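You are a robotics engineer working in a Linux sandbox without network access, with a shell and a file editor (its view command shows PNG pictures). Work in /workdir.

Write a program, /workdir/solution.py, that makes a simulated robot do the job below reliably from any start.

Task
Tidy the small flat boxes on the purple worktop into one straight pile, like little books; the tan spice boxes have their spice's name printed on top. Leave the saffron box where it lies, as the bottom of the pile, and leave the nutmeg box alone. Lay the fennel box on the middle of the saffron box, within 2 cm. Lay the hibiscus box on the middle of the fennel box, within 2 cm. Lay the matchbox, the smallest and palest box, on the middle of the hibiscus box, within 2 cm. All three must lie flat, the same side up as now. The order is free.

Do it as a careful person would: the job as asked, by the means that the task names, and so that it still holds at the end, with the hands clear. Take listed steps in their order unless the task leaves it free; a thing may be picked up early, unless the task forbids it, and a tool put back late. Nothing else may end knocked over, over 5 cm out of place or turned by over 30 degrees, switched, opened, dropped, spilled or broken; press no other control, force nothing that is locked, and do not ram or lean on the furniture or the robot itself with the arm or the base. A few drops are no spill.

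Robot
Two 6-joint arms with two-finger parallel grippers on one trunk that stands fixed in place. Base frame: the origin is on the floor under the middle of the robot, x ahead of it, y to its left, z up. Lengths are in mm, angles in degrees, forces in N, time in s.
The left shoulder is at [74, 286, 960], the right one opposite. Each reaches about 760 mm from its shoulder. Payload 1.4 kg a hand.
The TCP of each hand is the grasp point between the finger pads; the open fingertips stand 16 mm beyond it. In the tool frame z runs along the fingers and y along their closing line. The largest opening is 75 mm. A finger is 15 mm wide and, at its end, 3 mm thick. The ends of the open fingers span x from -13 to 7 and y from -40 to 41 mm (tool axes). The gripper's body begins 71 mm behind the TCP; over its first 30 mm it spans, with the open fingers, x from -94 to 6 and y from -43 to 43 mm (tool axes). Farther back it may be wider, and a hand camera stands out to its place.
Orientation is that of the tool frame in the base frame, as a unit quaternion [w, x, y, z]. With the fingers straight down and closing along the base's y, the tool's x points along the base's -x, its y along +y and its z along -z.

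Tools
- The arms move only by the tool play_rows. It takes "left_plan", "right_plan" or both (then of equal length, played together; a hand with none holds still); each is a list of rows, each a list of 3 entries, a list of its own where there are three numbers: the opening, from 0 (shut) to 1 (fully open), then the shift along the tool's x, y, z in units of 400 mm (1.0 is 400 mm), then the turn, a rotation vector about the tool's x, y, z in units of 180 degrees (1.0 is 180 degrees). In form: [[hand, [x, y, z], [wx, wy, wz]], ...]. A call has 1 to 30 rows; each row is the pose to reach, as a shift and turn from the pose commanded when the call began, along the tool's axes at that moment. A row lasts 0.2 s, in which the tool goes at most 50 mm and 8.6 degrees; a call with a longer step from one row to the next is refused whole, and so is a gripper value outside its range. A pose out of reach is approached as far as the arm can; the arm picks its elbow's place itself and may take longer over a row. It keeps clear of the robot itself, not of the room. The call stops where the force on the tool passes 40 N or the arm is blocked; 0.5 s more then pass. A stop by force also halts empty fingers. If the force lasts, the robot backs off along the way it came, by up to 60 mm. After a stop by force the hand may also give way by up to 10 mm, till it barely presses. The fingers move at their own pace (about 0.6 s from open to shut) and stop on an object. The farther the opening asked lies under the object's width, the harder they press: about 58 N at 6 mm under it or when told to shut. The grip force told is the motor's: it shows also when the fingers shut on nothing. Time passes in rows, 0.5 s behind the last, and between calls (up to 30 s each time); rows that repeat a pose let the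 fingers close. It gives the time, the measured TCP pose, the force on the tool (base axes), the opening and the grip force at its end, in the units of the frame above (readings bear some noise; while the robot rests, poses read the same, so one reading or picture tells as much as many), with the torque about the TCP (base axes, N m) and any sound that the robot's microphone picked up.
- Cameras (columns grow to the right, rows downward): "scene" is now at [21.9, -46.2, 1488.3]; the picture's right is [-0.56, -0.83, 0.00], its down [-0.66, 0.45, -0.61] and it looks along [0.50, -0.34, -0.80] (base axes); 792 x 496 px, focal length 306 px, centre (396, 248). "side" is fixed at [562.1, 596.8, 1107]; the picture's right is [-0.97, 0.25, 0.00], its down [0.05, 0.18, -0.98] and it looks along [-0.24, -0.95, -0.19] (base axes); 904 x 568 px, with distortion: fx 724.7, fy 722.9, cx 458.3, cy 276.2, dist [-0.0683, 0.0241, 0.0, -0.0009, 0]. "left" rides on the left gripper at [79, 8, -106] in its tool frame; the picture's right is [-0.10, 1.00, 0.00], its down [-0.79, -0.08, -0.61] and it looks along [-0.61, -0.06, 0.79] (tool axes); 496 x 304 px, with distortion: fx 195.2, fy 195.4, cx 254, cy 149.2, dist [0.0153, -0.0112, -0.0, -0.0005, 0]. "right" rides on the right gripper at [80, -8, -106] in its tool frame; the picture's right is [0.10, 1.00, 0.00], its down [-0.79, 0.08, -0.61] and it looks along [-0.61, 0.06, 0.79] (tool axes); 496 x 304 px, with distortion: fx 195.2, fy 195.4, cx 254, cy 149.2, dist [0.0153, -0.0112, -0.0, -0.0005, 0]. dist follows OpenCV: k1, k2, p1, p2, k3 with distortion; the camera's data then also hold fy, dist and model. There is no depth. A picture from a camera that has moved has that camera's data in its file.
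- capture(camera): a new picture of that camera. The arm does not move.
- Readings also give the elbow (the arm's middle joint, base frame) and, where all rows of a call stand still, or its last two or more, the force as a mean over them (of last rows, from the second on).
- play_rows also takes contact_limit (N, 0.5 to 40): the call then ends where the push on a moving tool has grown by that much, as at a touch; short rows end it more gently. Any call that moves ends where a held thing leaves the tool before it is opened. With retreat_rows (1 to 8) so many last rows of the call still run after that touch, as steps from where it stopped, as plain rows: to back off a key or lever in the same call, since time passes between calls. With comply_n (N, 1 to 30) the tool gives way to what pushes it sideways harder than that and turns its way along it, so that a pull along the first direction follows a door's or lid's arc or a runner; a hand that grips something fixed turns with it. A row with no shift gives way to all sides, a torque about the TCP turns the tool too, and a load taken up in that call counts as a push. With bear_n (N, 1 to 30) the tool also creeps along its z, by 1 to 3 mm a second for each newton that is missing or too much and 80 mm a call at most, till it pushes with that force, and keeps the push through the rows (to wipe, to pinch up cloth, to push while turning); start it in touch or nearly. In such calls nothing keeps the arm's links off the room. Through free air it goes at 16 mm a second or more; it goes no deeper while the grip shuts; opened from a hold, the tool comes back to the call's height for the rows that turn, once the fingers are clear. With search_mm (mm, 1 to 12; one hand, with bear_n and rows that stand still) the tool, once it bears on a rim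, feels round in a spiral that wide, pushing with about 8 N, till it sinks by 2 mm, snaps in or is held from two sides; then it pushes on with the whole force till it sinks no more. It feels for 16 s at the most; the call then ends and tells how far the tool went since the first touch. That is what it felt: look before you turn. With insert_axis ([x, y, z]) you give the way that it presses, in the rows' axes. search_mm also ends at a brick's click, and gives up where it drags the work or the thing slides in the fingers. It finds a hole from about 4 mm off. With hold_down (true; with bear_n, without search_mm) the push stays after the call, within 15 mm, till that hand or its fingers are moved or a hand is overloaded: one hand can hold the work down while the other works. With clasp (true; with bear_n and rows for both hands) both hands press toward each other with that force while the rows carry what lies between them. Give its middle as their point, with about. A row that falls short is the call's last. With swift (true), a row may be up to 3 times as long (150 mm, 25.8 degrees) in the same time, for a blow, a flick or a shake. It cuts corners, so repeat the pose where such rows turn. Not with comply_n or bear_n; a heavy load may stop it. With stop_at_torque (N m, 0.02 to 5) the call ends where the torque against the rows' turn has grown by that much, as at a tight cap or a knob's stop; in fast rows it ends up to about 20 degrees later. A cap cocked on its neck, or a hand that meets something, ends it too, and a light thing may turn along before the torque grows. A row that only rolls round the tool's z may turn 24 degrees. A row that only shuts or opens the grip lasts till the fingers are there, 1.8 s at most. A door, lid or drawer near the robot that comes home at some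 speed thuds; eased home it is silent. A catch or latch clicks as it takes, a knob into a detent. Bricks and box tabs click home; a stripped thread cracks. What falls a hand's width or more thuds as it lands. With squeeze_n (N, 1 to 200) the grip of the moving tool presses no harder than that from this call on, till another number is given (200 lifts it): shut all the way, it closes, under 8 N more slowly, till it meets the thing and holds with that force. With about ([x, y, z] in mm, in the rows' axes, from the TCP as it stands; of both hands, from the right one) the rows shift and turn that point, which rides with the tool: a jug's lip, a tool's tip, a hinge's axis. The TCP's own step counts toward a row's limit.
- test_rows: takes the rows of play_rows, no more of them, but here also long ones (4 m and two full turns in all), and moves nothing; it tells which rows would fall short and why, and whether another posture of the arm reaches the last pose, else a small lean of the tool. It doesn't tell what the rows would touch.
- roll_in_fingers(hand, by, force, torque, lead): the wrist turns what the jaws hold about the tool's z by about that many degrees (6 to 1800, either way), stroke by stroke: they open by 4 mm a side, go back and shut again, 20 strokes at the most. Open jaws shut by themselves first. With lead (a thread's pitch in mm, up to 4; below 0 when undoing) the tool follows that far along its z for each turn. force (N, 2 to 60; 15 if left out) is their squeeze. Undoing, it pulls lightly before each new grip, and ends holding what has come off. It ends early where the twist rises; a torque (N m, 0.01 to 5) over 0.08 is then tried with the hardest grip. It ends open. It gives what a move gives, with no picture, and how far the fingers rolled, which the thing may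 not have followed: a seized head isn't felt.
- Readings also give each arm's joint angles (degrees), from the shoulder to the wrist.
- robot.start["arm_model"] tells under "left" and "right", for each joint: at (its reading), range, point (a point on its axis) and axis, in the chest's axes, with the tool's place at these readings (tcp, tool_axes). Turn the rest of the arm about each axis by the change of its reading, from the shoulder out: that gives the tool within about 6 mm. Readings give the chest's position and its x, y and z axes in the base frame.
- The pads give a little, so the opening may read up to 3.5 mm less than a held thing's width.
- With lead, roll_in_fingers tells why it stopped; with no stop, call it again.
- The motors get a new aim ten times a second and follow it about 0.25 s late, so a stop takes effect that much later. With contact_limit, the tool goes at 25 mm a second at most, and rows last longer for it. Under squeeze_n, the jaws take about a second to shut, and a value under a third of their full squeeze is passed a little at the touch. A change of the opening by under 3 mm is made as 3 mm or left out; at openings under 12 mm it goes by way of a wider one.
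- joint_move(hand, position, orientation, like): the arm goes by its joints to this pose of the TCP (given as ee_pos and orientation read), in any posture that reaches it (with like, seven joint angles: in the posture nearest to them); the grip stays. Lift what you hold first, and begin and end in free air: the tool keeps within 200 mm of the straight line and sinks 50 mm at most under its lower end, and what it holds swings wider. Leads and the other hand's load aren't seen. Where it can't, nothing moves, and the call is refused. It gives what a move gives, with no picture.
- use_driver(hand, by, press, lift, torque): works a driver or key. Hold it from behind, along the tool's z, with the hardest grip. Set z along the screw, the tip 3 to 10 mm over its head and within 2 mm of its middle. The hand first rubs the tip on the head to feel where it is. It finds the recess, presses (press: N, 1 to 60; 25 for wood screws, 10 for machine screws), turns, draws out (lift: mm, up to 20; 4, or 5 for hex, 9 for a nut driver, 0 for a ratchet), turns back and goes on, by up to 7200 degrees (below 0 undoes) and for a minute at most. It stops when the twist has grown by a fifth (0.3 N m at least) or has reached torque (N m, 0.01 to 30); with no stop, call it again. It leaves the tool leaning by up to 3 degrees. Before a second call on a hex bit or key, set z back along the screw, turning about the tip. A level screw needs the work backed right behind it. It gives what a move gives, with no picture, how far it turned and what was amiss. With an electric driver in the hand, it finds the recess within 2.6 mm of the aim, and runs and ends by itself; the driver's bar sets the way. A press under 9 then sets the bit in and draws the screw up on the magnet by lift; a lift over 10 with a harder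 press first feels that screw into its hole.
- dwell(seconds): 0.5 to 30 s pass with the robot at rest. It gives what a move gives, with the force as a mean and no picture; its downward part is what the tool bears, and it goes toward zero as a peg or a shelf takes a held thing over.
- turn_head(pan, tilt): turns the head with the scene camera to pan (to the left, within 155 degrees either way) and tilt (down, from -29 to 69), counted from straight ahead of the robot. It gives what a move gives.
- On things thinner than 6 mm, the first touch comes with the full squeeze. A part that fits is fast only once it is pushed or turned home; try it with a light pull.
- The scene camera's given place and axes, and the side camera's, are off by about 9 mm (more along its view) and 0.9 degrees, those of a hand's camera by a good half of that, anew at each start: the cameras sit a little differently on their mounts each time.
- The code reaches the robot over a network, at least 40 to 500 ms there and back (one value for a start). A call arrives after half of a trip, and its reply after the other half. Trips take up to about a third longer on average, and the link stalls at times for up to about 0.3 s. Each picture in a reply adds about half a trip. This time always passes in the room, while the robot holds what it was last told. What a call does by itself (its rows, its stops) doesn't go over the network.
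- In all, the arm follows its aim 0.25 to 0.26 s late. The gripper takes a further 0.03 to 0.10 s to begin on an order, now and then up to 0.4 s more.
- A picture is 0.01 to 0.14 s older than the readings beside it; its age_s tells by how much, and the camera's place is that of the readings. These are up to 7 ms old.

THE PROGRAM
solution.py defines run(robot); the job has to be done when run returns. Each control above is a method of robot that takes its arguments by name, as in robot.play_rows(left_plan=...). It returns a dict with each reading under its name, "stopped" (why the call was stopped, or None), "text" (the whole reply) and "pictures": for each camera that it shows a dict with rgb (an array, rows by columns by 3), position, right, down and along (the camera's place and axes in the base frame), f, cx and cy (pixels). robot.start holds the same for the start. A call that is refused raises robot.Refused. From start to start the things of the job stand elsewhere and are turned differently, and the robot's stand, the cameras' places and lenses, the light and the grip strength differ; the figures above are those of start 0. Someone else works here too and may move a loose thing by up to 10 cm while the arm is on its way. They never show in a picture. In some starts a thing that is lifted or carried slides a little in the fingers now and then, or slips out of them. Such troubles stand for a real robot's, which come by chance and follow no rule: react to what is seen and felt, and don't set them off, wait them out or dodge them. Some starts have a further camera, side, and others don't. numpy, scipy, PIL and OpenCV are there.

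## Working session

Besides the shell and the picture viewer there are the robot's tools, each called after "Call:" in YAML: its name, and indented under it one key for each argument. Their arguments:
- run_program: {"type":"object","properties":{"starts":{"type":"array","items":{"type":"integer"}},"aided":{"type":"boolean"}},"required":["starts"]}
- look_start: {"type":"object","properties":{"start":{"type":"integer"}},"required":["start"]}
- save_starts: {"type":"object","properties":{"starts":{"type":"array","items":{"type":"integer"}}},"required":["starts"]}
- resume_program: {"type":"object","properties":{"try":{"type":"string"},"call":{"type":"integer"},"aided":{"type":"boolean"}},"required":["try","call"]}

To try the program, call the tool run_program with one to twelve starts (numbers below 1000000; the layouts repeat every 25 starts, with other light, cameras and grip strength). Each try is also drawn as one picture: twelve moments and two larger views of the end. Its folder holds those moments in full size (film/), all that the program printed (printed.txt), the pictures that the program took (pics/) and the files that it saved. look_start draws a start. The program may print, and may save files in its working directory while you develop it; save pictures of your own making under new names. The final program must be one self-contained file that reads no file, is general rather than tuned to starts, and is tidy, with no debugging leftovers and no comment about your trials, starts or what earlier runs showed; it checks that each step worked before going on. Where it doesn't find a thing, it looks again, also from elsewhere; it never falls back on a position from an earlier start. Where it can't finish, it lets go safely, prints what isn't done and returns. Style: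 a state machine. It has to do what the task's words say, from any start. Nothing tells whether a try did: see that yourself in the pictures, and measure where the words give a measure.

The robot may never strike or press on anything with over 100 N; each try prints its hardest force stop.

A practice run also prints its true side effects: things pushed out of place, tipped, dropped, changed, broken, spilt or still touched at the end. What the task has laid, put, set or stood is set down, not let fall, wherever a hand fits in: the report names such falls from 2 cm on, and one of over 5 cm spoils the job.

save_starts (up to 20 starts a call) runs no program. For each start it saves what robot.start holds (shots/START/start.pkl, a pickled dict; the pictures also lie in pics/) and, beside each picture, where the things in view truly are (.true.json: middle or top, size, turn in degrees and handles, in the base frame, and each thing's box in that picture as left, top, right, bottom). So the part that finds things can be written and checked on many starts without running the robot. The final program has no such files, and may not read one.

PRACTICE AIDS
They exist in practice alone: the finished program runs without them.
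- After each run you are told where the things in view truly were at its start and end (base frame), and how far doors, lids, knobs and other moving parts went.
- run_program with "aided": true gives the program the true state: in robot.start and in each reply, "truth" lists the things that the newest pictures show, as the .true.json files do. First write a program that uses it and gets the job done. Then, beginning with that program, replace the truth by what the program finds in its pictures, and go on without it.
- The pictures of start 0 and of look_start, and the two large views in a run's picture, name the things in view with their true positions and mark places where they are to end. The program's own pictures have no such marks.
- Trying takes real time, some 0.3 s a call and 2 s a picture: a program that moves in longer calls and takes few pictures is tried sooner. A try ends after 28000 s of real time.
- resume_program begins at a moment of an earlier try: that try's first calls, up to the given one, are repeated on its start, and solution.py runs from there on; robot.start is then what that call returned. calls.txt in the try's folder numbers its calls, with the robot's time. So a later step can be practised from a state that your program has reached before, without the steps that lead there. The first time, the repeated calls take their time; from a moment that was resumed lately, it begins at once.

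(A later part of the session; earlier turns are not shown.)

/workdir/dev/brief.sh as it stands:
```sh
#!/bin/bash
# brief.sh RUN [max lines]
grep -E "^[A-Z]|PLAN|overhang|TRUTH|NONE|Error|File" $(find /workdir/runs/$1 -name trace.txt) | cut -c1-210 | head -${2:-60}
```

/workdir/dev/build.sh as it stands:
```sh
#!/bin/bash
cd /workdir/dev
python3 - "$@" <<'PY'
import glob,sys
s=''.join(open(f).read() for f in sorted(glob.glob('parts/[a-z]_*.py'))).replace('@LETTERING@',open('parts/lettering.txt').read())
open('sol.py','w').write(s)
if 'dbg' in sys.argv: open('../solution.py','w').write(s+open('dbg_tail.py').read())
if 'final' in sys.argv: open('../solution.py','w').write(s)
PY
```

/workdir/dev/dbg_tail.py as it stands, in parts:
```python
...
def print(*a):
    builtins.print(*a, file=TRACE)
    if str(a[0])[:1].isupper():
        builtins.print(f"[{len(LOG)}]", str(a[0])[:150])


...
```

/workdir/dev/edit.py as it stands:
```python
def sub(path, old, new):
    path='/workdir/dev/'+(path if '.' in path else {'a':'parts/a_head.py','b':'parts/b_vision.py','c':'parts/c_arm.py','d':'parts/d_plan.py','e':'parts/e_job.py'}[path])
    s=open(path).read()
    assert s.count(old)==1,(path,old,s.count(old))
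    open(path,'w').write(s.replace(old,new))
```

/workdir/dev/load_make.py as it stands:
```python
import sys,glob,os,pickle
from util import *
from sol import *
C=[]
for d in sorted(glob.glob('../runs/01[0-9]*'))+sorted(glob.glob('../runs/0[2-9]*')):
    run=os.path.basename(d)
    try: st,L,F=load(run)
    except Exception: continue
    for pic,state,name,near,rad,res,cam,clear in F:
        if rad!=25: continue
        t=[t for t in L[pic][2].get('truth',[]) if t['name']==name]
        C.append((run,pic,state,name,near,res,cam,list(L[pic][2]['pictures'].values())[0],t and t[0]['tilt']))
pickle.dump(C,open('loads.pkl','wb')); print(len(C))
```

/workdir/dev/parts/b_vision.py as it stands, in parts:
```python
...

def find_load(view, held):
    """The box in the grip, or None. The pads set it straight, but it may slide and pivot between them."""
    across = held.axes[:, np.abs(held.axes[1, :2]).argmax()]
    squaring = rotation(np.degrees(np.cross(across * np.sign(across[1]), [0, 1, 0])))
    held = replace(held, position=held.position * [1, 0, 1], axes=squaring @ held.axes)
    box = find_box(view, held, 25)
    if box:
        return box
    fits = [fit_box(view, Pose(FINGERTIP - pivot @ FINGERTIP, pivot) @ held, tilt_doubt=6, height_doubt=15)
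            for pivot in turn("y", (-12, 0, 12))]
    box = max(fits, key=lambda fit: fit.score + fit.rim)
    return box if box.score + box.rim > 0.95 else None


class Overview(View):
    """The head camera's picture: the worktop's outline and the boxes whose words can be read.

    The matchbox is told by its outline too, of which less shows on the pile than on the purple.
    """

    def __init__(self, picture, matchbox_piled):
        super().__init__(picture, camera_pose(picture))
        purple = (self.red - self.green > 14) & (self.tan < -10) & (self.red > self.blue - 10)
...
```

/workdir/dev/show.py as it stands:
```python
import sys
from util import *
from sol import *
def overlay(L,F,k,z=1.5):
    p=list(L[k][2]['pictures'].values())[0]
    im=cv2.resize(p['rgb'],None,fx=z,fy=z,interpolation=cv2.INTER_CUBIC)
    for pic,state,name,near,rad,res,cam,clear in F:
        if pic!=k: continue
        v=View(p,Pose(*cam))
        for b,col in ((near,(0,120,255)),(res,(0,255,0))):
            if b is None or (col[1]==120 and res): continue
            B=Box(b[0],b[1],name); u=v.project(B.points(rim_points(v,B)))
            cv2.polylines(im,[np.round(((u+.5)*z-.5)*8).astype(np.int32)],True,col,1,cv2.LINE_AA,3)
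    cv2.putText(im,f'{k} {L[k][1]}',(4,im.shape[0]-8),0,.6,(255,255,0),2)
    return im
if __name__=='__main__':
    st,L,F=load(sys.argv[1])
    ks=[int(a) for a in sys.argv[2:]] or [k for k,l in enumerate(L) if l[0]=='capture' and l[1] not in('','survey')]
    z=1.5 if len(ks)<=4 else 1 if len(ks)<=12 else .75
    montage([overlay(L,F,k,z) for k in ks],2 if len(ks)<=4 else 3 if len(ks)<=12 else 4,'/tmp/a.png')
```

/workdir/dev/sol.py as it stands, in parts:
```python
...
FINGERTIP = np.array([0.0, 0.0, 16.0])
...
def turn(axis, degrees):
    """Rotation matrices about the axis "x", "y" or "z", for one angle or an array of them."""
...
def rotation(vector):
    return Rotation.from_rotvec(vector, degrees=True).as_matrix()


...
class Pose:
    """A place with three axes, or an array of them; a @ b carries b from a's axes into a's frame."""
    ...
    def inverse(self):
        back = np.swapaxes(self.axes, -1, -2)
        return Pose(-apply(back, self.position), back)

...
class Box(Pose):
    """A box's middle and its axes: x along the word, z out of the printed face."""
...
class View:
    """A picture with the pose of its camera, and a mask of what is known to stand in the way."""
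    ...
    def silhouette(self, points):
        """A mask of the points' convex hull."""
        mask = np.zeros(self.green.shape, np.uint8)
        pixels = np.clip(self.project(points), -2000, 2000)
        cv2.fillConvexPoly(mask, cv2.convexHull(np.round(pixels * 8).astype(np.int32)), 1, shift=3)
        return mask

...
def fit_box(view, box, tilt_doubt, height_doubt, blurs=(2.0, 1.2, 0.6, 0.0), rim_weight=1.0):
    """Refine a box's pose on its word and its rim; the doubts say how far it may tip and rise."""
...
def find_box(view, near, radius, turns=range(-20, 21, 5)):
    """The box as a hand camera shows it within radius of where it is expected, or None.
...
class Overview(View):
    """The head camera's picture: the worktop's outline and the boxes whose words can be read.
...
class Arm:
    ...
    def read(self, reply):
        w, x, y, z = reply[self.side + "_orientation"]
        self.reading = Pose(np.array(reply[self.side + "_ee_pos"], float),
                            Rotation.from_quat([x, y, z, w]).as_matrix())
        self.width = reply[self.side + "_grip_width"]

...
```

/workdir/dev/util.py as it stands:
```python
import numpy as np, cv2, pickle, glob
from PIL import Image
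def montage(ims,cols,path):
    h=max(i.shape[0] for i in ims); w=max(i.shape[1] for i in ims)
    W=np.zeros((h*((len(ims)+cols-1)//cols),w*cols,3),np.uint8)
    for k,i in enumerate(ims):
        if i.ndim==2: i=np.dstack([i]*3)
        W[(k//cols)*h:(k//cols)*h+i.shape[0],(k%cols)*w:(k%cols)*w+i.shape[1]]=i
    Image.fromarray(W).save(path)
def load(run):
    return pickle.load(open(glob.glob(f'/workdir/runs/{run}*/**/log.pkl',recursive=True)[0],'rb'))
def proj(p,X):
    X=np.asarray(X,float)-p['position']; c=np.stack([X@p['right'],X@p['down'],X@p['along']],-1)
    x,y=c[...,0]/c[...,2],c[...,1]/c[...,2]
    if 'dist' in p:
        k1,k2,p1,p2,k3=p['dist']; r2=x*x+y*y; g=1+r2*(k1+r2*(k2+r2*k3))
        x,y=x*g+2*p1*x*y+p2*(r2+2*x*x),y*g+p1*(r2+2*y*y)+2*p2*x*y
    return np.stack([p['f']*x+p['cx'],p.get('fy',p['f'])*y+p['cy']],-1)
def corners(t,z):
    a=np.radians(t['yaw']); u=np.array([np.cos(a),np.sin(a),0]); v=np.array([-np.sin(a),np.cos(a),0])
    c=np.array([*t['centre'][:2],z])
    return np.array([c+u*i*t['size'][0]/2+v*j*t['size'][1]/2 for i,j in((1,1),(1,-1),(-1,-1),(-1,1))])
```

View /tmp/a.png

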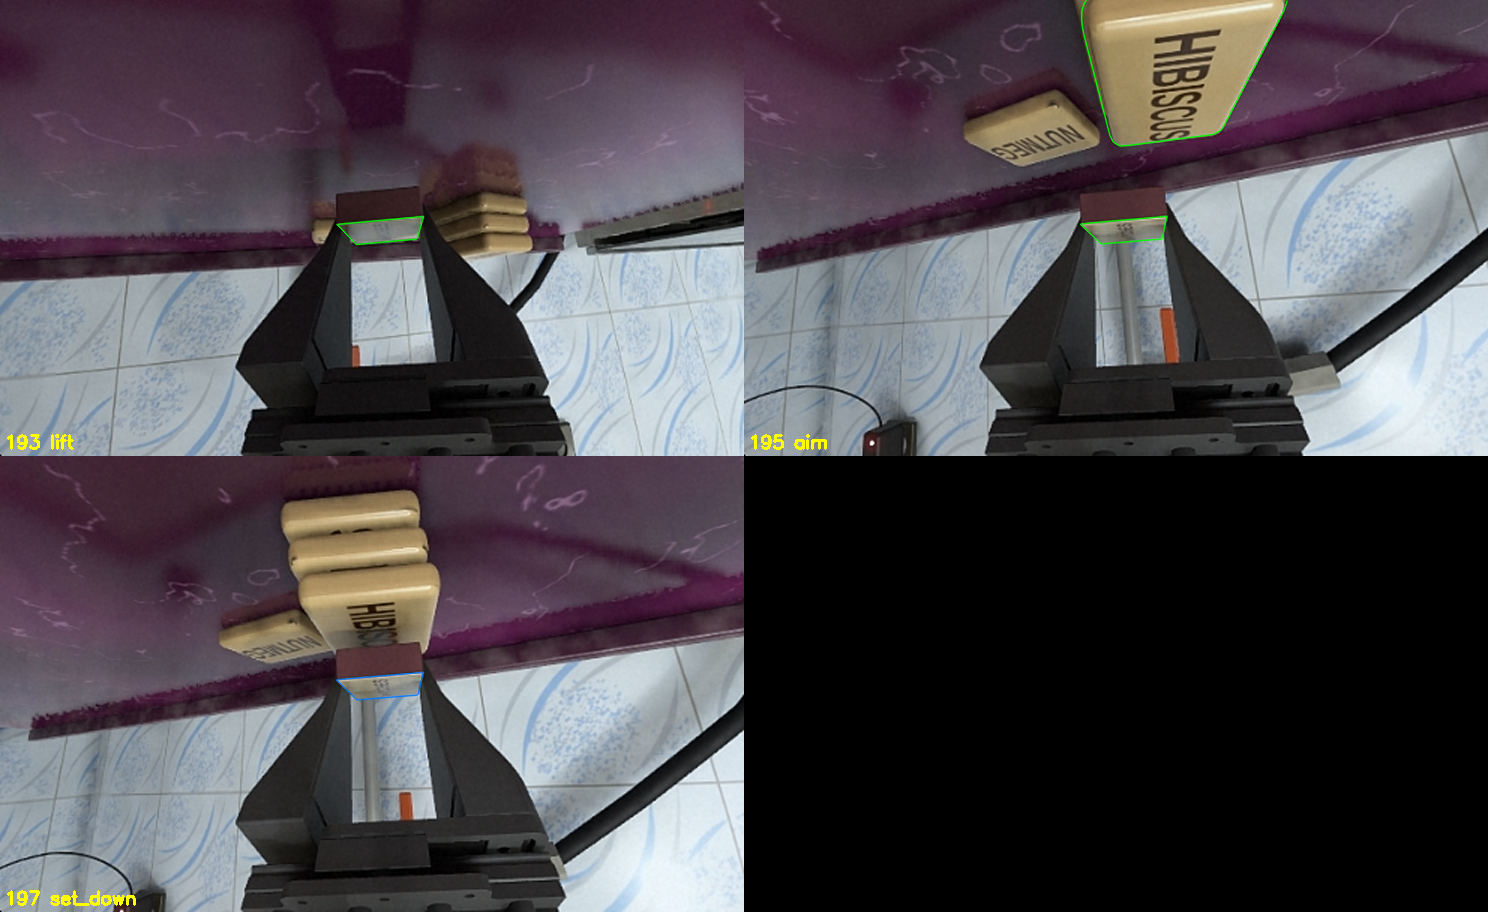

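```bash
cd /workdir/dev; python3 load_make.py; cat > load_stat.py <<'E'
import pickle,time,sys
from util import *
from sol import *
cv2.setNumThreads(1)
C=pickle.load(open('loads.pkl','rb'))
out=[]
k=int(sys.argv[1])
for i,(run,pic,state,name,near,res,cam,p,tilt) in list(enumerate(C))[k::2]:
    v=View(p,Pose(*cam)); held=Box(*near,name)
    across = held.axes[:, np.abs(held.axes[1, :2]).argmax()]
    squaring = rotation(np.degrees(np.cross(across * np.sign(across[1]), [0, 1, 0])))
    held = replace(held, position=held.position * [1, 0, 1], axes=squaring @ held.axes)
    fits=[find_box(v,held,25)]+[fit_box(v, Pose(FINGERTIP - pivot @ FINGERTIP, pivot) @ held, tilt_doubt=6, height_doubt=15) for pivot in turn("y", (-12, 0, 12))]
    out.append((i,run,pic,state,name,tilt,(held.position,held.axes),[f and (f.position,f.axes,f.score,f.rim) for f in fits]))
pickle.dump(out,open(f'load_stat{k}.pkl','wb'))
E
time (python3 load_stat.py 0 & python3 load_stat.py 1; wait)
```

```text
654
real	5m31.162s
user	10m54.236s
sys	0m0.423s
```

```bash
cd /workdir/dev; cat > load_ev.py <<'E'
import pickle
from sol import *
np.set_printoptions(precision=1,suppress=True,linewidth=200)
O=sorted(pickle.load(open('load_stat0.pkl','rb'))+pickle.load(open('load_stat1.pkl','rb')),key=lambda o:o[0])
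rows=[]
for i,run,pic,state,name,tilt,held,fits in O:
    held=Box(*held,name); F=[f and Box(f[0],f[1],name,f[2],f[3]) for f in fits]
    def d(f):
        m=held.inverse@f
        across=f.axes[:,np.abs(f.axes[1,:2]).argmax()]
        return f"[q {f.score:.2f}+{f.rim:.2f} sh {m.position} t {m.tilt:.0f} y {f.position[1]:.1f} sk {np.degrees(np.arccos(min(1,abs(across[1])))):.1f}]"
    b=F[0]
    if not b: print('NONE',run,pic,state,name[:4],tilt,*[d(f) for f in F[1:]],sep=' '); continue
    m=held.inverse@b; across=b.axes[:,np.abs(b.axes[1,:2]).argmax()]
    sk=np.degrees(np.arccos(min(1,abs(across[1]))))
    rows.append((np.linalg.norm(m.position),m.tilt,b.position[1],sk,b.score+b.rim,state=='lift'))
    if rows[-1][0]>7 or m.tilt>6 or abs(b.position[1])>2 or sk>3: print('BIG ',run,pic,state,name[:4],tilt,d(b),'|',d(F[2]))
R=np.array(rows)
for k in (0,1):
    print(k,np.percentile(np.abs(R[R[:,5]==k]),[1,50,90,99,100],axis=0))
E
python3 load_ev.py
```

```text
BIG  010_start0 16 lift fenn 1 [q 0.92+0.95 sh [ 5.  -0.3  3.2] t 3 y -0.3 sk 5.6] | [q 0.42+0.41 sh [ 0.2 -0.3  2.1] t 5 y -0.3 sk 4.4]
BIG  010_start0 18 aim fenn 3 [q 0.90+0.94 sh [ 0.3 -0.1 -0.1] t 3 y -0.1 sk 5.4] | [q 0.90+0.94 sh [ 0.3 -0.1 -0.1] t 3 y -0.1 sk 5.4]
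BIG  010_start0 20 set_down fenn 2 [q 0.90+0.46 sh [ 0.1 -0.2 -0.1] t 3 y -0.2 sk 5.3] | [q 0.91+0.44 sh [-0.5 -0.3  0.2] t 3 y -0.3 sk 5.3]
BIG  011_start5 105 aim matc 3 [q 0.73+0.62 sh [-0.4 -0.7  0.4] t 3 y -0.4 sk 3.9] | [q 0.73+0.62 sh [-0.4 -0.8  0.4] t 3 y -0.4 sk 3.9]
BIG  011_start6 18 lift fenn 0 [q 0.94+0.70 sh [-6.7 -0.8 -0.9] t 3 y 0.8 sk 3.9] | [q 0.94+0.70 sh [-6.7 -0.8 -0.9] t 3 y 0.8 sk 3.9]
BIG  011_start6 20 aim fenn 2 [q 0.88+0.94 sh [-1.1 -0.9 -0.2] t 3 y 0.9 sk 3.2] | [q 0.88+0.94 sh [-1.1 -0.9 -0.2] t 3 y 0.9 sk 3.2]
BIG  011_start6 22 set_down fenn 0 [q 0.86+0.82 sh [-1.3 -0.9 -0.4] t 3 y 0.9 sk 3.3] | [q 0.86+0.82 sh [-1.3 -0.9 -0.4] t 3 y 0.9 sk 3.3]
BIG  011_start7 19 lift fenn 0 [q 0.94+0.85 sh [-1.4 -0.9  1.3] t 0 y 0.9 sk 5.2] | [q 0.94+0.84 sh [-1.5 -0.9  1.3] t 0 y 0.9 sk 5.2]
BIG  011_start7 21 aim fenn 1 [q 0.91+0.97 sh [-0.6 -0.9 -0.2] t 0 y 0.9 sk 5.1] | [q 0.91+0.97 sh [-0.6 -0.9 -0.2] t 0 y 0.9 sk 5.1]
BIG  011_start7 23 set_down fenn 1 [q 0.92+0.81 sh [-0.2 -0.8 -0. ] t 0 y 0.8 sk 4.9] | [q 0.92+0.81 sh [-0.2 -0.8 -0. ] t 0 y 0.8 sk 4.9]
BIG  011_start9 53 lift hibi 0 [q 0.95+0.79 sh [-4.9  2.4  0.4] t 0 y -2.4 sk 0.0] | [q 0.95+0.79 sh [-4.9  2.4  0.4] t 0 y -2.4 sk 0.0]
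BIG  011_start9 55 aim hibi 1 [q 0.84+0.88 sh [-0.1  2.5 -0. ] t 0 y -2.5 sk 0.2] | [q 0.84+0.85 sh [-0.3  2.5 -0.1] t 0 y -2.5 sk 0.2]
BIG  011_start9 57 set_down hibi 1 [q 0.85+0.86 sh [-0.1  2.5 -0. ] t 0 y -2.5 sk 0.4] | [q 0.85+0.86 sh [-0.1  2.5 -0. ] t 0 y -2.5 sk 0.4]
BIG  011_start9 83 lift matc 0 [q 0.83+0.59 sh [ 2.6 -2.5  0.8] t 0 y -2.5 sk 0.3] | [q 0.83+0.59 sh [ 2.6 -2.5  0.8] t 0 y -2.5 sk 0.3]
BIG  011_start9 85 aim matc 4 [q 0.81+0.70 sh [-0.9 -2.5  0.3] t 1 y -2.5 sk 0.8] | [q 0.81+0.70 sh [-1.  -2.5  0.3] t 1 y -2.5 sk 0.9]
BIG  011_start9 87 set_down matc 1 [q 0.82+0.97 sh [ 0.  -2.5 -0.2] t 0 y -2.5 sk 0.2] | [q 0.82+0.97 sh [ 0.  -2.5 -0.2] t 0 y -2.5 sk 0.2]
BIG  013_start25 49 lift fenn 0 [q 0.94+0.95 sh [ 0.4 -0.3  0.4] t 1 y -0.3 sk 4.6] | [q 0.94+0.95 sh [ 0.4 -0.3  0.4] t 1 y -0.3 sk 4.6]
BIG  013_start25 51 aim fenn 2 [q 0.86+0.89 sh [ 0.4 -0.2 -0.1] t 0 y -0.2 sk 4.6] | [q 0.86+0.89 sh [ 0.5 -0.2 -0.1] t 0 y -0.2 sk 4.6]
BIG  013_start25 53 set_down fenn 1 [q 0.85+0.79 sh [-0.3 -0.2  0. ] t 0 y -0.2 sk 4.4] | [q 0.85+0.78 sh [-0.2 -0.2  0. ] t 0 y -0.2 sk 4.4]
BIG  013_start37 169 lift hibi 0 [q 0.93+0.78 sh [-2.  -1.1 -0.5] t 1 y 1.1 sk 3.1] | [q 0.93+0.76 sh [-2.1 -1.1 -0.5] t 1 y 1.1 sk 3.1]
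BIG  013_start37 171 aim hibi 1 [q 0.83+0.81 sh [ 0.5 -0.9  0.2] t 0 y 0.9 sk 3.1] | [q 0.83+0.79 sh [ 0.5 -0.9  0.2] t 0 y 0.9 sk 3.1]
BIG  013_start37 329 lift matc 1 [q 0.85+1.00 sh [-0.3  0.3 -1. ] t 0 y -0.3 sk 3.3] | [q 0.85+1.00 sh [-0.3  0.2 -1. ] t 0 y -0.3 sk 3.3]
BIG  013_start38 125 set_down hibi 4 [q 0.93+0.93 sh [ 0.4 -0.  -9.7] t 2 y 0.0 sk 0.4] | [q 0.43+0.31 sh [-10.7   0.1 -10.3] t 1 y -0.1 sk 0.7]
BIG  013_start38 301 aim matc 2 [q 0.89+0.88 sh [ 0.2 -0.1  0.1] t 3 y -0.2 sk 3.2] | [q 0.89+0.88 sh [ 0.2 -0.1  0.2] t 3 y -0.2 sk 3.3]
BIG  014_start32 42 lift fenn 1 [q 0.91+0.84 sh [-0.9 -0.7 -0.2] t 1 y 0.7 sk 5.5] | [q 0.91+0.84 sh [-0.9 -0.7 -0.2] t 1 y 0.7 sk 5.5]
BIG  014_start32 44 aim fenn 0 [q 0.90+0.99 sh [-0.9 -0.7 -0.2] t 0 y 0.7 sk 5.2] | [q 0.90+0.99 sh [-0.9 -0.7 -0.2] t 0 y 0.7 sk 5.2]
BIG  014_start32 46 set_down fenn 0 [q 0.89+0.89 sh [-0.3 -0.7 -0.1] t 0 y 0.7 sk 5.1] | [q 0.89+0.89 sh [-0.3 -0.7 -0.1] t 0 y 0.7 sk 5.1]
BIG  015_start50 18 lift fenn 1 [q 0.92+0.91 sh [2.1 0.8 0.4] t 2 y 0.8 sk 13.8] | [q 0.17+0.56 sh [ 8.6 -0.8 -2.9] t 3 y -0.8 sk 8.4]
BIG  015_start50 20 aim fenn 4 [q 0.85+0.88 sh [-0.   0.9  0. ] t 2 y 0.9 sk 13.7] | [q 0.32+0.51 sh [ 0.6 -0.9 -0.5] t 1 y -0.9 sk 7.4]
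BIG  015_start50 22 set_down fenn 0 [q 0.84+0.74 sh [-0.3  0.9  0.1] t 2 y 0.9 sk 13.2] | [q 0.13+0.41 sh [-4.7 -2.1  2.1] t 3 y -2.1 sk 5.9]
BIG  015_start56 77 lift fenn 1 [q 0.87+0.81 sh [-2.3 -0.7  2.3] t 0 y 0.7 sk 5.7] | [q 0.87+0.81 sh [-2.3 -0.7  2.3] t 0 y 0.7 sk 5.7]
BIG  015_start56 79 aim fenn 1 [q 0.89+0.76 sh [-0.7 -0.8 -0.2] t 0 y 0.8 sk 5.5] | [q 0.89+0.76 sh [-0.7 -0.8 -0.2] t 0 y 0.8 sk 5.5]
BIG  015_start56 81 set_down fenn 0 [q 0.80+0.86 sh [-0.2 -0.8 -0. ] t 0 y 0.8 sk 5.4] | [q 0.80+0.86 sh [-0.2 -0.8 -0. ] t 0 y 0.8 sk 5.4]
BIG  015_start61 57 lift hibi 1 [q 0.85+0.85 sh [ 2.5 -0.8 -0.3] t 0 y -0.8 sk 6.3] | [q 0.85+0.85 sh [ 2.5 -0.8 -0.3] t 0 y -0.8 sk 6.3]
BIG  015_start61 59 aim hibi 1 [q 0.84+0.97 sh [ 0.4 -0.5 -0.2] t 0 y -0.5 sk 5.9] | [q 0.84+0.97 sh [ 0.4 -0.5 -0.2] t 0 y -0.5 sk 5.9]
BIG  015_start61 61 set_down hibi 0 [q 0.79+0.91 sh [ 0.3 -0.5 -0.1] t 0 y -0.5 sk 6.0] | [q 0.79+0.91 sh [ 0.3 -0.5 -0.1] t 0 y -0.5 sk 6.0]
BIG  015_start63 53 aim hibi 1 [q 0.96+0.96 sh [-0.3  0.1 -7.9] t 0 y -0.1 sk 0.5] | [q 0.36+0.39 sh [-8.4  0.2 -8.1] t 0 y -0.2 sk 0.3]
BIG  015_start64 16 lift fenn 0 [q 0.80+0.89 sh [ 1.7 -0.9 -0.5] t 0 y -0.9 sk 3.3] | [q 0.80+0.89 sh [ 1.7 -0.9 -0.5] t 0 y -0.9 sk 3.3]
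BIG  015_start64 18 aim fenn 1 [q 0.86+0.70 sh [-0.8 -0.8 -0.1] t 0 y -0.8 sk 3.5] | [q 0.86+0.70 sh [-0.8 -0.8 -0.1] t 0 y -0.8 sk 3.5]
BIG  015_start64 20 set_down fenn 2 [q 0.48+0.93 sh [ 0.6 -0.7  0.3] t 0 y -0.7 sk 3.3] | [q 0.48+0.93 sh [ 0.6 -0.7  0.3] t 0 y -0.7 sk 3.3]
BIG  016_start100 16 lift fenn 11 [q 0.69+0.99 sh [ 8.1  0.2 -2.1] t 11 y 0.1 sk 3.0] | [q 0.48+0.40 sh [ 3.3 -0.6 -2. ] t 9 y -0.6 sk 2.0]
BIG  016_start100 18 aim fenn 13 [q 0.80+0.99 sh [ 8.2  0.4 -2.3] t 12 y 0.4 sk 3.0] | [q 0.61+0.38 sh [ 1.5  0.2 -1.5] t 9 y 0.2 sk 2.7]
BIG  016_start100 20 set_down fenn 1 [q 0.78+0.85 sh [0.5 0.4 0.3] t 3 y 0.4 sk 3.2] | [q 0.78+0.85 sh [0.5 0.4 0.3] t 3 y 0.4 sk 3.2]
BIG  016_start106 19 lift fenn 0 [q 0.91+0.59 sh [-0.9 -1.7 -1. ] t 2 y 1.7 sk 8.1] | [q 0.91+0.59 sh [-0.9 -1.7 -1. ] t 2 y 1.7 sk 8.1]
BIG  016_start106 21 aim fenn 2 [q 0.84+0.70 sh [-0.5 -1.6 -0.2] t 2 y 1.6 sk 7.8] | [q 0.84+0.70 sh [-0.5 -1.6 -0.2] t 2 y 1.6 sk 7.8]
BIG  016_start106 23 set_down fenn 0 [q 0.75+0.91 sh [-0.5 -1.6 -0. ] t 2 y 1.6 sk 7.7] | [q 0.75+0.91 sh [-0.5 -1.6 -0. ] t 2 y 1.6 sk 7.7]
BIG  016_start125 18 lift fenn 2 [q 0.92+0.95 sh [ 2.4 -0.3  5.3] t 2 y -0.3 sk 9.7] | [q 0.19+0.12 sh [-1.8 -0.3  0.8] t 3 y -0.3 sk 2.7]
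BIG  016_start125 20 aim fenn 3 [q 0.91+0.79 sh [-0.4 -0.3  0.2] t 2 y -0.3 sk 9.6] | [q 0.91+0.79 sh [-0.4 -0.3  0.2] t 2 y -0.3 sk 9.6]
BIG  016_start125 22 set_down fenn 1 [q 0.88+0.62 sh [-0.1 -0.3  0. ] t 2 y -0.3 sk 9.4] | [q 0.54+0.55 sh [-4.2 -1.7  2. ] t 2 y -1.7 sk 5.9]
NONE 016_start129 60 aim hibi 3 [q 0.25+0.33 sh [ 1.   0.3 -2. ] t 6 y -0.3 sk 4.3] [q 0.56+0.71 sh [-0.9 -0.4 -0.4] t 1 y 0.4 sk 0.9] [q 0.50+0.53 sh [-3.1 -0.4 -0.8] t 2 y 0.4 sk 1.6]
NONE 016_start129 62 set_down hibi 2 [q 0.18+0.16 sh [-0.6  0.4 -0.5] t 12 y -0.4 sk 3.3] [q 0.72+0.50 sh [-1.1 -0.4 -0.4] t 1 y 0.4 sk 0.6] [q 0.51+0.50 sh [-3.4 -0.4 -0.4] t 2 y 0.4 sk 0.6]
BIG  016_start131 22 lift fenn 0 [q 0.94+0.46 sh [-2.  -2.3 -0.5] t 2 y 2.3 sk 9.0] | [q 0.94+0.46 sh [-2.  -2.3 -0.5] t 2 y 2.3 sk 9.0]
BIG  016_start131 24 aim fenn 2 [q 0.90+0.94 sh [-0.5 -2.4 -0.1] t 2 y 2.4 sk 8.8] | [q 0.90+0.94 sh [-0.5 -2.4 -0.1] t 2 y 2.4 sk 8.8]
NONE 016_start131 124 aim hibi 38 [q 0.32+0.19 sh [1.7 1.9 3.7] t 12 y 1.9 sk 5.0] [q 0.41+0.19 sh [ 1.5  2.2 -0.3] t 1 y 2.2 sk 4.4] [q 0.38+0.21 sh [-1.2  3.5 -7.5] t 16 y 3.5 sk 7.8]
NONE 016_start131 126 set_down hibi 38 [q -0.09+0.20 sh [ 1.9  0.7 -2. ] t 0 y 0.7 sk 1.8] [q -0.08+0.23 sh [ 1.9  0.9 -2.6] t 2 y 0.9 sk 2.3] [q -0.25+0.23 sh [ 1.5  0.6 -6. ] t 9 y 0.6 sk 1.7]
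NONE 016_start131 132 set_down hibi 33 [q 0.08+0.25 sh [ 1.8 -0.9  1.2] t 10 y -0.9 sk 5.8] [q 0.07+0.50 sh [ 1.2  0.8 -0.3] t 4 y 0.8 sk 5.1] [q 0.21+0.60 sh [-0.4  2.6 -6.5] t 11 y 2.6 sk 7.4]
NONE 016_start131 201 aim fenn 2 [q 0.47+0.12 sh [ 3.3 -1.5 -0.7] t 2 y 1.5 sk 4.3] [q 0.76+0.54 sh [ 0.6 -0.1 -2. ] t 3 y 0.1 sk 0.3] [q 0.75+0.54 sh [ 0.6 -0.1 -2. ] t 3 y 0.1 sk 0.3]
BIG  016_start75 20 lift fenn 1 [q 0.90+0.94 sh [ 3.7 -0.1 -0.3] t 2 y -0.1 sk 8.3] | [q 0.90+0.94 sh [ 3.7 -0.1 -0.3] t 2 y -0.1 sk 8.3]
BIG  016_start81 15 lift fenn 1 [q 0.91+0.72 sh [-3.  -1.8  0.5] t 2 y 1.8 sk 8.0] | [q 0.91+0.72 sh [-3.  -1.8  0.5] t 2 y 1.8 sk 8.0]
BIG  016_start81 17 aim fenn 2 [q 0.87+0.97 sh [-0.8 -1.9 -0.2] t 3 y 1.9 sk 7.8] | [q 0.87+0.97 sh [-0.8 -1.9 -0.2] t 3 y 1.9 sk 7.8]
BIG  016_start81 19 set_down fenn 0 [q 0.81+0.86 sh [-0.4 -1.8  0. ] t 3 y 1.8 sk 7.7] | [q 0.81+0.86 sh [-0.4 -1.8  0. ] t 3 y 1.8 sk 7.7]
NONE 017_start76 157 aim matc 3 [q 0.27+0.29 sh [6.5 0.2 0.5] t 4 y -0.2 sk 0.6] [q 0.60+0.66 sh [-1.2  0.2  0.3] t 2 y -0.2 sk 0.3] [q 0.77+0.29 sh [-8.4  2.1 -2.9] t 14 y -2.1 sk 6.8]
NONE 017_start76 197 set_down matc 2 [q 0.20+0.29 sh [ 7.3 -0.1  0.3] t 3 y 0.1 sk 1.5] [q 0.34+0.68 sh [-1.  -0.3  0.5] t 2 y 0.3 sk 1.6] [q 0.72+0.30 sh [-44.2   4.1 -10.2] t 12 y -4.1 sk 5.2]
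NONE 018_start78 74 aim hibi 2 [q 0.58+0.23 sh [ 0.1 -0.3 -2.3] t 4 y 0.3 sk 3.1] [q 0.78+0.47 sh [-0.  -0.2 -0.1] t 0 y 0.2 sk 0.9] [q 0.78+0.49 sh [-0.  -0.2 -0.2] t 0 y 0.2 sk 0.8]
BIG  018_start78 100 lift hibi 0 [q 0.92+0.72 sh [-2.3 -0.8  0. ] t 1 y 0.8 sk 5.7] | [q 0.92+0.71 sh [-2.3 -0.8  0.1] t 1 y 0.8 sk 5.7]
BIG  018_start78 102 aim hibi 1 [q 0.93+0.68 sh [-0.2 -0.7 -0.2] t 0 y 0.7 sk 5.5] | [q 0.93+0.68 sh [-0.2 -0.7 -0.2] t 0 y 0.7 sk 5.5]
BIG  018_start82 21 lift fenn 0 [q 0.94+0.84 sh [-2.3 -0.5 -0.1] t 1 y 0.5 sk 5.2] | [q 0.94+0.84 sh [-2.3 -0.5 -0.1] t 1 y 0.5 sk 5.2]
BIG  018_start82 23 aim fenn 1 [q 0.88+1.00 sh [-0.4 -0.5 -0.1] t 0 y 0.5 sk 4.8] | [q 0.88+1.00 sh [-0.5 -0.5 -0.1] t 0 y 0.5 sk 4.8]
BIG  018_start82 106 lift hibi 0 [q 0.88+0.81 sh [-0.5  5.2  1.5] t 0 y 5.2 sk 13.6] | [q 0.08+0.33 sh [ 4.7  1.4 -2.8] t 9 y 1.4 sk 9.2]
BIG  018_start82 108 aim hibi 2 [q 0.88+0.88 sh [-0.   5.2  0. ] t 0 y 5.2 sk 13.3] | [q 0.12+0.38 sh [ 2.1  1.6 -2.1] t 8 y 1.6 sk 8.4]
BIG  018_start82 110 set_down hibi 0 [q 0.87+0.74 sh [-0.2  5.2  0.1] t 0 y 5.2 sk 13.1] | [q 0.10+0.28 sh [ 0.6  0.5 -1. ] t 4 y 0.5 sk 5.8]
BIG  018_start84 42 aim fenn 4 [q 0.82+0.93 sh [ 0.8 -0.4 -2.8] t 6 y 0.4 sk 0.7] | [q 0.34+0.62 sh [-0.1  0.7 -0.9] t 2 y -0.7 sk 3.4]
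BIG  018_start84 90 lift fenn 18 [q 0.88+0.88 sh [-1.   0.3  0.3] t 0 y -0.3 sk 3.1] | [q 0.88+0.88 sh [-1.   0.3  0.3] t 0 y -0.3 sk 3.1]
BIG  018_start84 113 lift fenn 1 [q 0.77+0.80 sh [-1.6  0.6 -0.5] t 1 y -0.6 sk 3.7] | [q 0.77+0.80 sh [-1.6  0.6 -0.5] t 1 y -0.6 sk 3.7]
BIG  018_start84 115 aim fenn 0 [q 0.66+0.69 sh [0.3 0.6 0. ] t 1 y -0.6 sk 4.0] | [q 0.66+0.69 sh [0.3 0.6 0. ] t 1 y -0.6 sk 4.0]
BIG  018_start84 117 set_down fenn 2 [q 0.74+0.65 sh [-0.1  0.5  0. ] t 1 y -0.5 sk 3.9] | [q 0.74+0.65 sh [-0.1  0.5  0. ] t 1 y -0.5 sk 3.9]
NONE 018_start84 174 set_down hibi 2 [q 0.44+0.35 sh [-3.   0.5 -0.5] t 6 y -0.5 sk 4.6] [q 0.77+0.45 sh [-1.   0.1 -0. ] t 0 y -0.1 sk 0.3] [q 0.69+0.38 sh [-0.  -0.1  0.3] t 2 y 0.1 sk 1.6]
BIG  018_start86 76 lift hibi 0 [q 0.89+0.81 sh [ 1.8 -1.  -0.4] t 0 y -1.0 sk 5.8] | [q 0.89+0.81 sh [ 1.8 -1.  -0.4] t 0 y -1.0 sk 5.8]
BIG  018_start86 78 aim hibi 1 [q 0.83+1.00 sh [ 0.1 -0.7 -0.1] t 0 y -0.7 sk 5.7] | [q 0.83+1.00 sh [ 0.1 -0.7 -0.1] t 0 y -0.7 sk 5.7]
BIG  018_start86 202 lift hibi 0 [q 0.95+0.80 sh [ 1.8 -0.3 -0.6] t 1 y -0.3 sk 6.6] | [q 0.95+0.80 sh [ 1.8 -0.3 -0.6] t 1 y -0.3 sk 6.6]
BIG  018_start88 185 lift matc 0 [q 0.91+0.84 sh [-0.3  0.2  0.1] t 1 y 0.3 sk 4.2] | [q 0.91+0.84 sh [-0.3  0.2  0.1] t 1 y 0.3 sk 4.2]
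0 [[ 0.   0.   0.   0.   1.4  0. ]
 [ 0.5  0.4  0.2  0.5  1.7  0. ]
 [ 2.2  2.6  0.5  2.9  1.9  0. ]
 [ 6.7  4.7  2.5  9.6  1.9  0. ]
 [ 9.7 11.6  5.2 13.7  1.9  0. ]]
1 [[ 0.3  0.1  0.   0.1  1.4  1. ]
 [ 1.5  0.5  0.2  0.5  1.8  1. ]
 [ 3.   1.4  0.5  3.   1.9  1. ]
 [ 6.   3.8  2.3  9.4  1.9  1. ]
 [ 8.4 11.4  5.2 13.8  1.9  1. ]]
```

```bash
cd /workdir/dev; python3 - <<'E'
from edit import sub
s=open('parts/b_vision.py').read()
old=s[s.index('def find_load'):s.index('class Overview')]
sub('b',old,'''def find_load(view, held):
    """The box in the grip, or None. The pads may set it straight, and it may slide a little between them."""
    def merit(box):
        return box.score + box.rim - np.linalg.norm(box.position - held.position) / 25

    across = held.axes[:, np.abs(held.axes[1, :2]).argmax()]
    squaring = rotation(np.degrees(np.cross(across * np.sign(across[1]), [0, 1, 0])))
    straight = replace(held, position=held.position * [1, 0, 1], axes=squaring @ held.axes)
    fits = [fit_box(view, guess, tilt_doubt=6, height_doubt=15) for guess in (held, straight)]
    box = max(fits + [find_box(view, straight, 25) or fits[0]], key=merit)
    return box if merit(box) > 0.85 else None


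''')
E
./build.sh; cat > load_exp.py <<'E'
import pickle,time
from util import *
from sol import *
import sol
cv2.setNumThreads(1)
np.set_printoptions(precision=1,suppress=True,linewidth=200)
C=pickle.load(open('loads.pkl','rb'))
O={o[0]:o for o in pickle.load(open('load_stat0.pkl','rb'))+pickle.load(open('load_stat1.pkl','rb'))}
import sys
for i,(run,pic,state,name,near,res,cam,p,tilt) in enumerate(C):
    f=O[i][-1][0]
    sol.find_box=lambda *a: f and Box(f[0],f[1],name,f[2],f[3])
    v=View(p,Pose(*cam)); b=find_load(v,Box(*near,name))
    if not b or not f: print(run,pic,name,tilt,b and (b.position-near[0],round(b.score,2),round(b.rim,2))); continue
    d=np.linalg.norm(b.position-f[0]); a=np.degrees(np.arccos(min(1,b.axes[:,2]@f[1][:,2])))
    if d>1.5 or a>2: print('diff',run,pic,name,b.position-f[0],round(a,1),round(b.score,2),round(b.rim,2),round(f[2],2),round(f[3],2))
E
time python3 load_exp.py; ./brief.sh 018_start80 70 | cut -c1-170
```

```text
016_start129 60 hibiscus box 3 (array([-0.6, -0. ,  0.7]), np.float64(0.56), np.float64(0.71))
016_start129 62 hibiscus box 2 (array([-0.8,  0. ,  0.9]), np.float64(0.72), np.float64(0.5))
016_start131 124 hibiscus box 38 None
016_start131 126 hibiscus box 38 None
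016_start131 132 hibiscus box 33 None
016_start131 201 fennel box 2 (array([1.6, 0.1, 1.3]), np.float64(0.76), np.float64(0.54))
017_start76 157 matchbox 3 (array([-1.1, -0.2,  0.5]), np.float64(0.6), np.float64(0.66))
017_start76 197 matchbox 2 (array([-1.1,  0.3,  0.3]), np.float64(0.34), np.float64(0.68))
018_start78 74 hibiscus box 2 (array([0.1, 0.2, 0.1]), np.float64(0.78), np.float64(0.48))
018_start84 174 hibiscus box 2 (array([-0.8, -0.1,  0.6]), np.float64(0.77), np.float64(0.45))
      find saff pic 13 NONE r=170
      find saff pic 15 NONE r=170
      find saff pic 17 NONE r=170
      find saff pic 19 NONE r=170
      find fenn pic 25 NONE r=170
      find fenn pic 27 NONE r=170
      find fenn pic 29 NONE r=170
      find fenn pic 31 NONE r=170
      find fenn pic 34 NONE r=170
      find fenn pic 36 NONE r=170
  PLAN fennel box right cost 2.8 w 60.0 pick [ 541.8 -395.9  845. ] [94.4 -5.   0. ] in box [-1.4 -0.  12. ] [180.  -5.   0.] -> saffron box [ 533.4 -151.7  849. ] -80
  PLAN fennel box right cost 9.1 w 60.0 pick [ 541.2 -391.9  845.7] [ 97.4 -20.    0. ] in box [-5.5 -0.3 12.7] [-177.  -20.    0.] -> saffron box [ 533.4 -151.7  849. ] 
AIM: forced drop in row 6 of 7
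  PLAN fennel box right cost 2.9 w 60.0 pick [ 482.1 -213.   844.5] [-93.  -0.   0.] in box [-6.   0.  11.5] [-177.   -0.    0.] -> saffron box [ 515. -143.  849.] -83
  PLAN fennel box right cost 1.3 w 60.0 pick [ 485.9 -210.1  851.7] [-81.9  -2.6  -0.7] in box [ 2.8  0.  12.4] [180.  10.   0.] -> saffron box [ 515. -143.  849.] -83
  PLAN fennel box right cost 1.2 w 60.0 pick [ 485.9 -210.1  851.7] [-81.9  -2.6  -0.7] in box [ 2.8  0.  12.4] [180.  10.   0.] -> saffron box [ 515. -143.  849.] -83
      TRUTH fennel box [525.0, -148.0, 851.0] -> [526.0, -148.0, 849.0] yaw -85.0 tilt 0
      find fenn pic 116 NONE r=170
      find fenn pic 118 NONE r=170
      find fenn pic 120 NONE r=170
      find fenn pic 122 NONE r=170
      find fenn pic 125 NONE r=170
      find hibi pic 130 NONE r=170
      find hibi pic 132 NONE r=170
  overhang 0.0 offset [-9.5  3.3] true [-8.  4.] support moved [ 9.5 -3.3]
The fennel box lies 10 mm from the middle of the saffron box.
  PLAN hibiscus box right cost 6.2 w 60.0 pick [371.5 -44.2 845. ] [87.7 -5.   0. ] in box [-1.4  0.  12. ] [180.  -5.   0.] -> fennel box [ 515. -143.  865.] -85
  PLAN hibiscus box right cost 6.1 w 60.0 pick [371.5 -44.2 845. ] [87.7 -5.   0. ] in box [-1.4  0.  12. ] [180.  -5.   0.] -> fennel box [ 515. -143.  865.] -85
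      TRUTH hibiscus box [379.0, -45.0, 833.0] -> [381.0, -45.0, 833.0] yaw -90.0 tilt 0
AIM: forced drop in row 8 of 9
      find fenn pic 168 NONE r=170
      find fenn pic 171 NONE r=170
      find fenn pic 173 NONE r=170
      find fenn pic 175 NONE r=170
      find fenn pic 177 NONE r=170
      find fenn pic 180 NONE r=170
      find hibi pic 184 NONE r=170
      find hibi pic 187 NONE r=170
      find hibi pic 189 NONE r=170
      find hibi pic 191 NONE r=170
      find hibi pic 193 NONE r=170
  overhang 0.0 offset [-12.6   3.6] true [-8.  4.] support moved [ 3.2 -0.3]
The fennel box lies 13 mm from the middle of the saffron box.
  PLAN hibiscus box right cost 9.3 w 60.0 pick [ 474.9 -213.5  845.7] [92. 20.  0.] in box [-29.5   0.3  12.7] [-3. 20.  0.] -> fennel box [ 515. -143.  865.] -86
  PLAN hibiscus box right cost 8.7 w 60.0 pick [ 472.2 -196.4  864.7] [ 94.4  26.5 -17.2] in box [-24.8  -0.   14.7] [ 0. 25.  0.] -> fennel box [ 515. -143.  865.] -86
  PLAN hibiscus box right cost 7.8 w 60.0 pick [ 472.2 -196.4  864.7] [ 94.4  26.5 -17.2] in box [-24.8  -0.   14.7] [ 0. 25.  0.] -> fennel box [ 515. -143.  865.] -86
      TRUTH hibiscus box [469.0, -171.0, 856.0] -> [471.0, -170.0, 856.0] yaw 97.0 tilt 19
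  overhang 0.0 offset [-10.2   3.8] true [-1. -4.] support moved [10.2 -3.8]
The hibiscus box lies 11 mm from the middle of the fennel box.
  PLAN matchbox right cost 2.8 w 53.0 pick [ 428.1 -165.3  845.7] [42.2 25.   0. ] in box [-0.   9.5 13.7] [-90.  25.   0.] -> hibiscus box [ 515. -143.  880.] 92
  PLAN matchbox right cost 2.6 w 53.0 pick [ 428.1 -165.3  845.7] [42.2 25.   0. ] in box [-0.   9.5 13.7] [-90.  25.   0.] -> hibiscus box [ 515. -143.  880.] 92
AIM: forced drop in row 6 of 7
  overhang 0.0 offset [-12.5   3.6] true [-1. -4.] support moved [2.3 0.2]
The hibiscus box lies 13 mm from the middle of the fennel box.
  PLAN matchbox right cost 9.7 w 36.0 pick [ 548.5 -234.6  846.7] [87.5 30.  -2. ] in box [-7.9  1.3 14.7] [-6. 30. -2.] -> hibiscus box [ 515. -143.  880.] 93
  PLAN matchbox right cost 5.7 w 36.0 pick [ 548.9 -233.4  846.9] [90.5 25.  -2. ] in box [-6.7  0.9 14.9] [-3. 25. -2.] -> hibiscus box [ 515. -143.  880.] 93
  overhang 19.9 offset [-45.4  -7.7] true [ 0. -3.] support moved [45.4  7.7]
The matchbox lies 46 mm from the middle of the hibiscus box.
The matchbox is laid anew.
  PLAN matchbox left cost 33.2 w 36.0 pick [ 510.5 -117.4  896. ] [-72.  40.   2.] in box [25.7  3.1 16. ] [-165.   40.    2.] -> SPOT [430. 360. 832.] 0
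  PLAN matchbox left cost 171.5 w 53.0 pick [ 493.3 -141.2  896.5] [-12.  44.   0.] in box [ 2.9 21.5 16.5] [-105.   44.    0.] -> SPOT [430. 360. 832.] 0
  PLAN matchbox left cost 168.3 w 36.0 pick [ 510.1 -117.6  897.2] [-72.  40.   4.] in box [25.6  3.5 17.2] [-165.   40.    4.] -> SPOT [430. 360. 832.] 0
  PLAN matchbox left cost 179.1 w 53.0 pick [ 493.3 -141.2  896.5] [-12.  44.   0.] in box [ 2.9 21.5 16.5] [-105.   44.    0.] -> SPOT [430. 360. 832.] 0
  PLAN matchbox left cost 198.0 w 53.0 pick [ 493.3 -141.2  896.5] [-12.  44.   0.] in box [ 2.9 21.5 16.5] [-105.   44.    0.] -> SPOT [430. 360. 832.] 0
APPROACH: no grip brings the matchbox to the pile
  overhang 4.9 offset [ 9.2 -8.4] true [ 0. -3.] support moved [-62.9  -0.9]
The matchbox lies 12 mm from the middle of the hibiscus box.
The pile is done.
real	0m45.049s
user	1m20.312s
sys	0m0.398s
```

```bash
cd /workdir/dev; tail -1 ../solution.py; head -30 ../runs/018_start80/*/trace.txt ../runs/018_start80/trace.txt 2>/dev/null| cut -c1-160; cat util.py t_w.py; python3 - <<'E'
from util import *
st,L,F=load('018_start80')
print([k for k,l in enumerate(L) if l[0]=='capture' and l[1]=='survey'])
E
```

```text
RELAY=(); HIDE=(); BACK=(); DROP=PILE
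==> ../runs/018_start80/trace.txt <==
== survey t=0
      3 t2 l n 6 hand [251.7 441.9 998.7] [29.8 -0.2  0.5] lag [ 1.7  1.9 -1.3] [ 0.4  0.5 -0.2] m [ 18.1 225.2] w 75.1 F [3.7, 0.0, 1.5] 
      4 t4 r n 6 hand [ 252.8 -441.9  997.1] [-29.8   0.3  -0.2] lag [ 2.8 -1.9 -2.9] [-0.3 -0.2  0.2] m [ 18.1 137.7] w 75.1 F [3.8, -4.0, 3.2] 
   nutmeg box [ 617.9 -139.6  833. ] -89.9 0.93
== choose t=10.4
== search t=10.4
     13 t13 l n 7 hand [345.3 349.3 951.2] [10.1 25.  -0.7] lag [ 1.1  0.7 -0.9] [-0.3  0.3 -0.1] m [ 21.3 225.6] w 75.1 F [2.7, 2.8, 1.0] 
      find saff pic 13 NONE r=170
     15 t16 l n 6 hand [484.6 352.5 955.2] [ 7.4 25.7 -0. ] lag [-0.1 -0.3  2.9] [-0.2 -0.5  0.1] m [ 84.5 235.1] w 75.1 F [-6.6, 1.5, -1.6] 
      find saff pic 15 NONE r=170
     17 t20 l n10 hand [355.2 146.7 947.7] [-27.8  24.4  -0.4] lag [ 3.2  0.4 -0.5] [-0.2  0.2  0.2] m [ 84.9 235.5] w 75.1 F [4.6, -1.3, 1.0] 
      find saff pic 17 NONE r=170
     19 t24 l n 6 hand [482.5 138.2 953.6] [-21.2  25.5  -0.1] lag [-3.3 -0.6  2.1] [-0.4 -0.2 -0.3] m [ 79.2 235.5] w 75.1 F [-7.6, 2.6, -3.3] 
      find saff pic 19 NONE r=170
     21 t29 l n17 hand [256.4 441.6 997.5] [30.2 -0.2  0.5] lag [ 2.7  1.  -0.7] [-0.   0.1 -0.1] m [ 18.8 227. ] w 75.1 F [5.5, 3.7, 3.1] 
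     22 t32 r n14 hand [ 348.6 -145.8  952.9] [27.9 24.8  0.4] lag [-0.  -2.  -0.8] [-0.   0.2  0.2] m [ 19.  225.4] w 75.1 F [0.9, -1.3, -0.7] 
      find saff pic 22 score 0.94 rim 1.00 in tool [-89.1 -92.5 189.8] vs expected [133.4 -31.7 -16.6] yaw -80.1 tilt 4.2
== choose t=32.5
== search t=32.5
     24 t38 r n14 hand [ 251.2 -436.9 1000. ] [-30.2   0.4  -0. ] lag [ 1.4  1.  -1.4] [-0.2 -0.   0. ] m [ 17.9 226. ] w 75.1 F [-2.2, 1.9, -2.0] 
     25 t40 l n 7 hand [343.5 349.9 950.7] [10.  24.6 -0.3] lag [ 0.3  0.4 -0.8] [-0.4  0.5 -0.1] m [ 22.  227.3] w 75.1 F [1.5, 2.7, 0.4] 
      find fenn pic 25 NONE r=170
     27 t43 l n 6 hand [484.3 354.7 954.3] [ 7.4 25.7 -0. ] lag [-1.   1.4  2.5] [-0.3 -0.3  0.1] m [ 85.2 235.6] w 75.1 F [-6.1, -0.3, -2.5] 
      find fenn pic 27 NONE r=170
     29 t47 l n10 hand [355.9 143.7 947.2] [-27.9  24.2  -0.3] lag [ 3.2 -0.7 -1.4] [-0.1  0.5  0.2] m [ 85.6 235.8] w 75.1 F [3.6, -0.9, 0.3] 
      find fenn pic 29 NONE r=170
     31 t51 l n 6 hand [483.2 139.5 953.5] [-20.9  25.6   0.1] lag [-2.7 -0.8  1.2] [-0.1 -0.2 -0.2] m [ 79.5 235.8] w 75.1 F [-8.0, 3.0, -1.7] 
      find fenn pic 31 NONE r=170
     33 t56 l n17 hand [255.3 440.5 997.7] [30.3 -0.7  0.3] lag [ 2.6 -0.1 -1.4] [-0.2  0.4  0.1] m [ 18.1 226.3] w 75.1 F [2.4, -0.1, 0.3] 
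     34 t59 r n14 hand [ 351.1 -147.7  954.9] [27.9 25.2  0.4] lag [ 1.1 -1.   2.7] [ 0.3 -0.  -0. ] m [ 18.7 226.1] w 75.1 F [-0.7, -0.5, 0.7] 
import numpy as np, cv2, pickle, glob
from PIL import Image
def montage(ims,cols,path):
    h=max(i.shape[0] for i in ims); w=max(i.shape[1] for i in ims)
    W=np.zeros((h*((len(ims)+cols-1)//cols),w*cols,3),np.uint8)
    for k,i in enumerate(ims):
        if i.ndim==2: i=np.dstack([i]*3)
        W[(k//cols)*h:(k//cols)*h+i.shape[0],(k%cols)*w:(k%cols)*w+i.shape[1]]=i
    Image.fromarray(W).save(path)
def load(run):
    return pickle.load(open(glob.glob(f'/workdir/runs/{run}*/**/log.pkl',recursive=True)[0],'rb'))
def proj(p,X):
    X=np.asarray(X,float)-p['position']; c=np.stack([X@p['right'],X@p['down'],X@p['along']],-1)
    x,y=c[...,0]/c[...,2],c[...,1]/c[...,2]
    if 'dist' in p:
        k1,k2,p1,p2,k3=p['dist']; r2=x*x+y*y; g=1+r2*(k1+r2*(k2+r2*k3))
        x,y=x*g+2*p1*x*y+p2*(r2+2*x*x),y*g+p1*(r2+2*y*y)+2*p2*x*y
    return np.stack([p['f']*x+p['cx'],p.get('fy',p['f'])*y+p['cy']],-1)
def corners(t,z):
    a=np.radians(t['yaw']); u=np.array([np.cos(a),np.sin(a),0]); v=np.array([-np.sin(a),np.cos(a),0])
    c=np.array([*t['centre'][:2],z])
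    return np.array([c+u*i*t['size'][0]/2+v*j*t['size'][1]/2 for i,j in((1,1),(1,-1),(-1,-1),(-1,1))])
import sys,glob,os
from util import *
from sol import *
from show import overlay
np.set_printoptions(precision=1,suppress=True,linewidth=200)
ims=[]
for a in sys.argv[1:]:
    run,k=a.split(':');k=int(k); st,L,F=load(run)
    ims.append(overlay(L,F,k,1))
    name=[f[2] for f in F if f[0]==k][0]
    print(a,[(t['centre'],t['tilt']) for t in L[k][2]['truth'] if t['name']==name])
montage(ims,3,'/tmp/a.png')
[5, 7, 9, 11, 62, 64, 66, 68, 105, 107, 109, 111, 160, 162, 164, 166, 232, 234, 236, 238, 268, 270, 272, 274, 316, 318, 320, 322, 339]
```

```bash
cd /workdir/dev; cat > /tmp/t2.py <<'E'
import sys; sys.path.insert(0,'/workdir/dev')
from util import *
from sol import *
st,L,F=load(sys.argv[1])
ims=[]
for k in map(int,sys.argv[2:]):
    p=L[k][2]['pictures']['scene']; o=Overview(p,False)
    print(k,{n:(round(b.score,2),round(b.rim,2)) for n,b in o.boxes.items()})
    ims+= [p['rgb'], np.dstack([o.silhouette(o.worktop)*100,o.patches*255,(o.tan>8)*120]).astype(np.uint8)]
montage(ims,2,'/tmp/a.png')
E
python3 /tmp/t2.py 018_start80 5 11
```

```text
5 {}
11 {}
```

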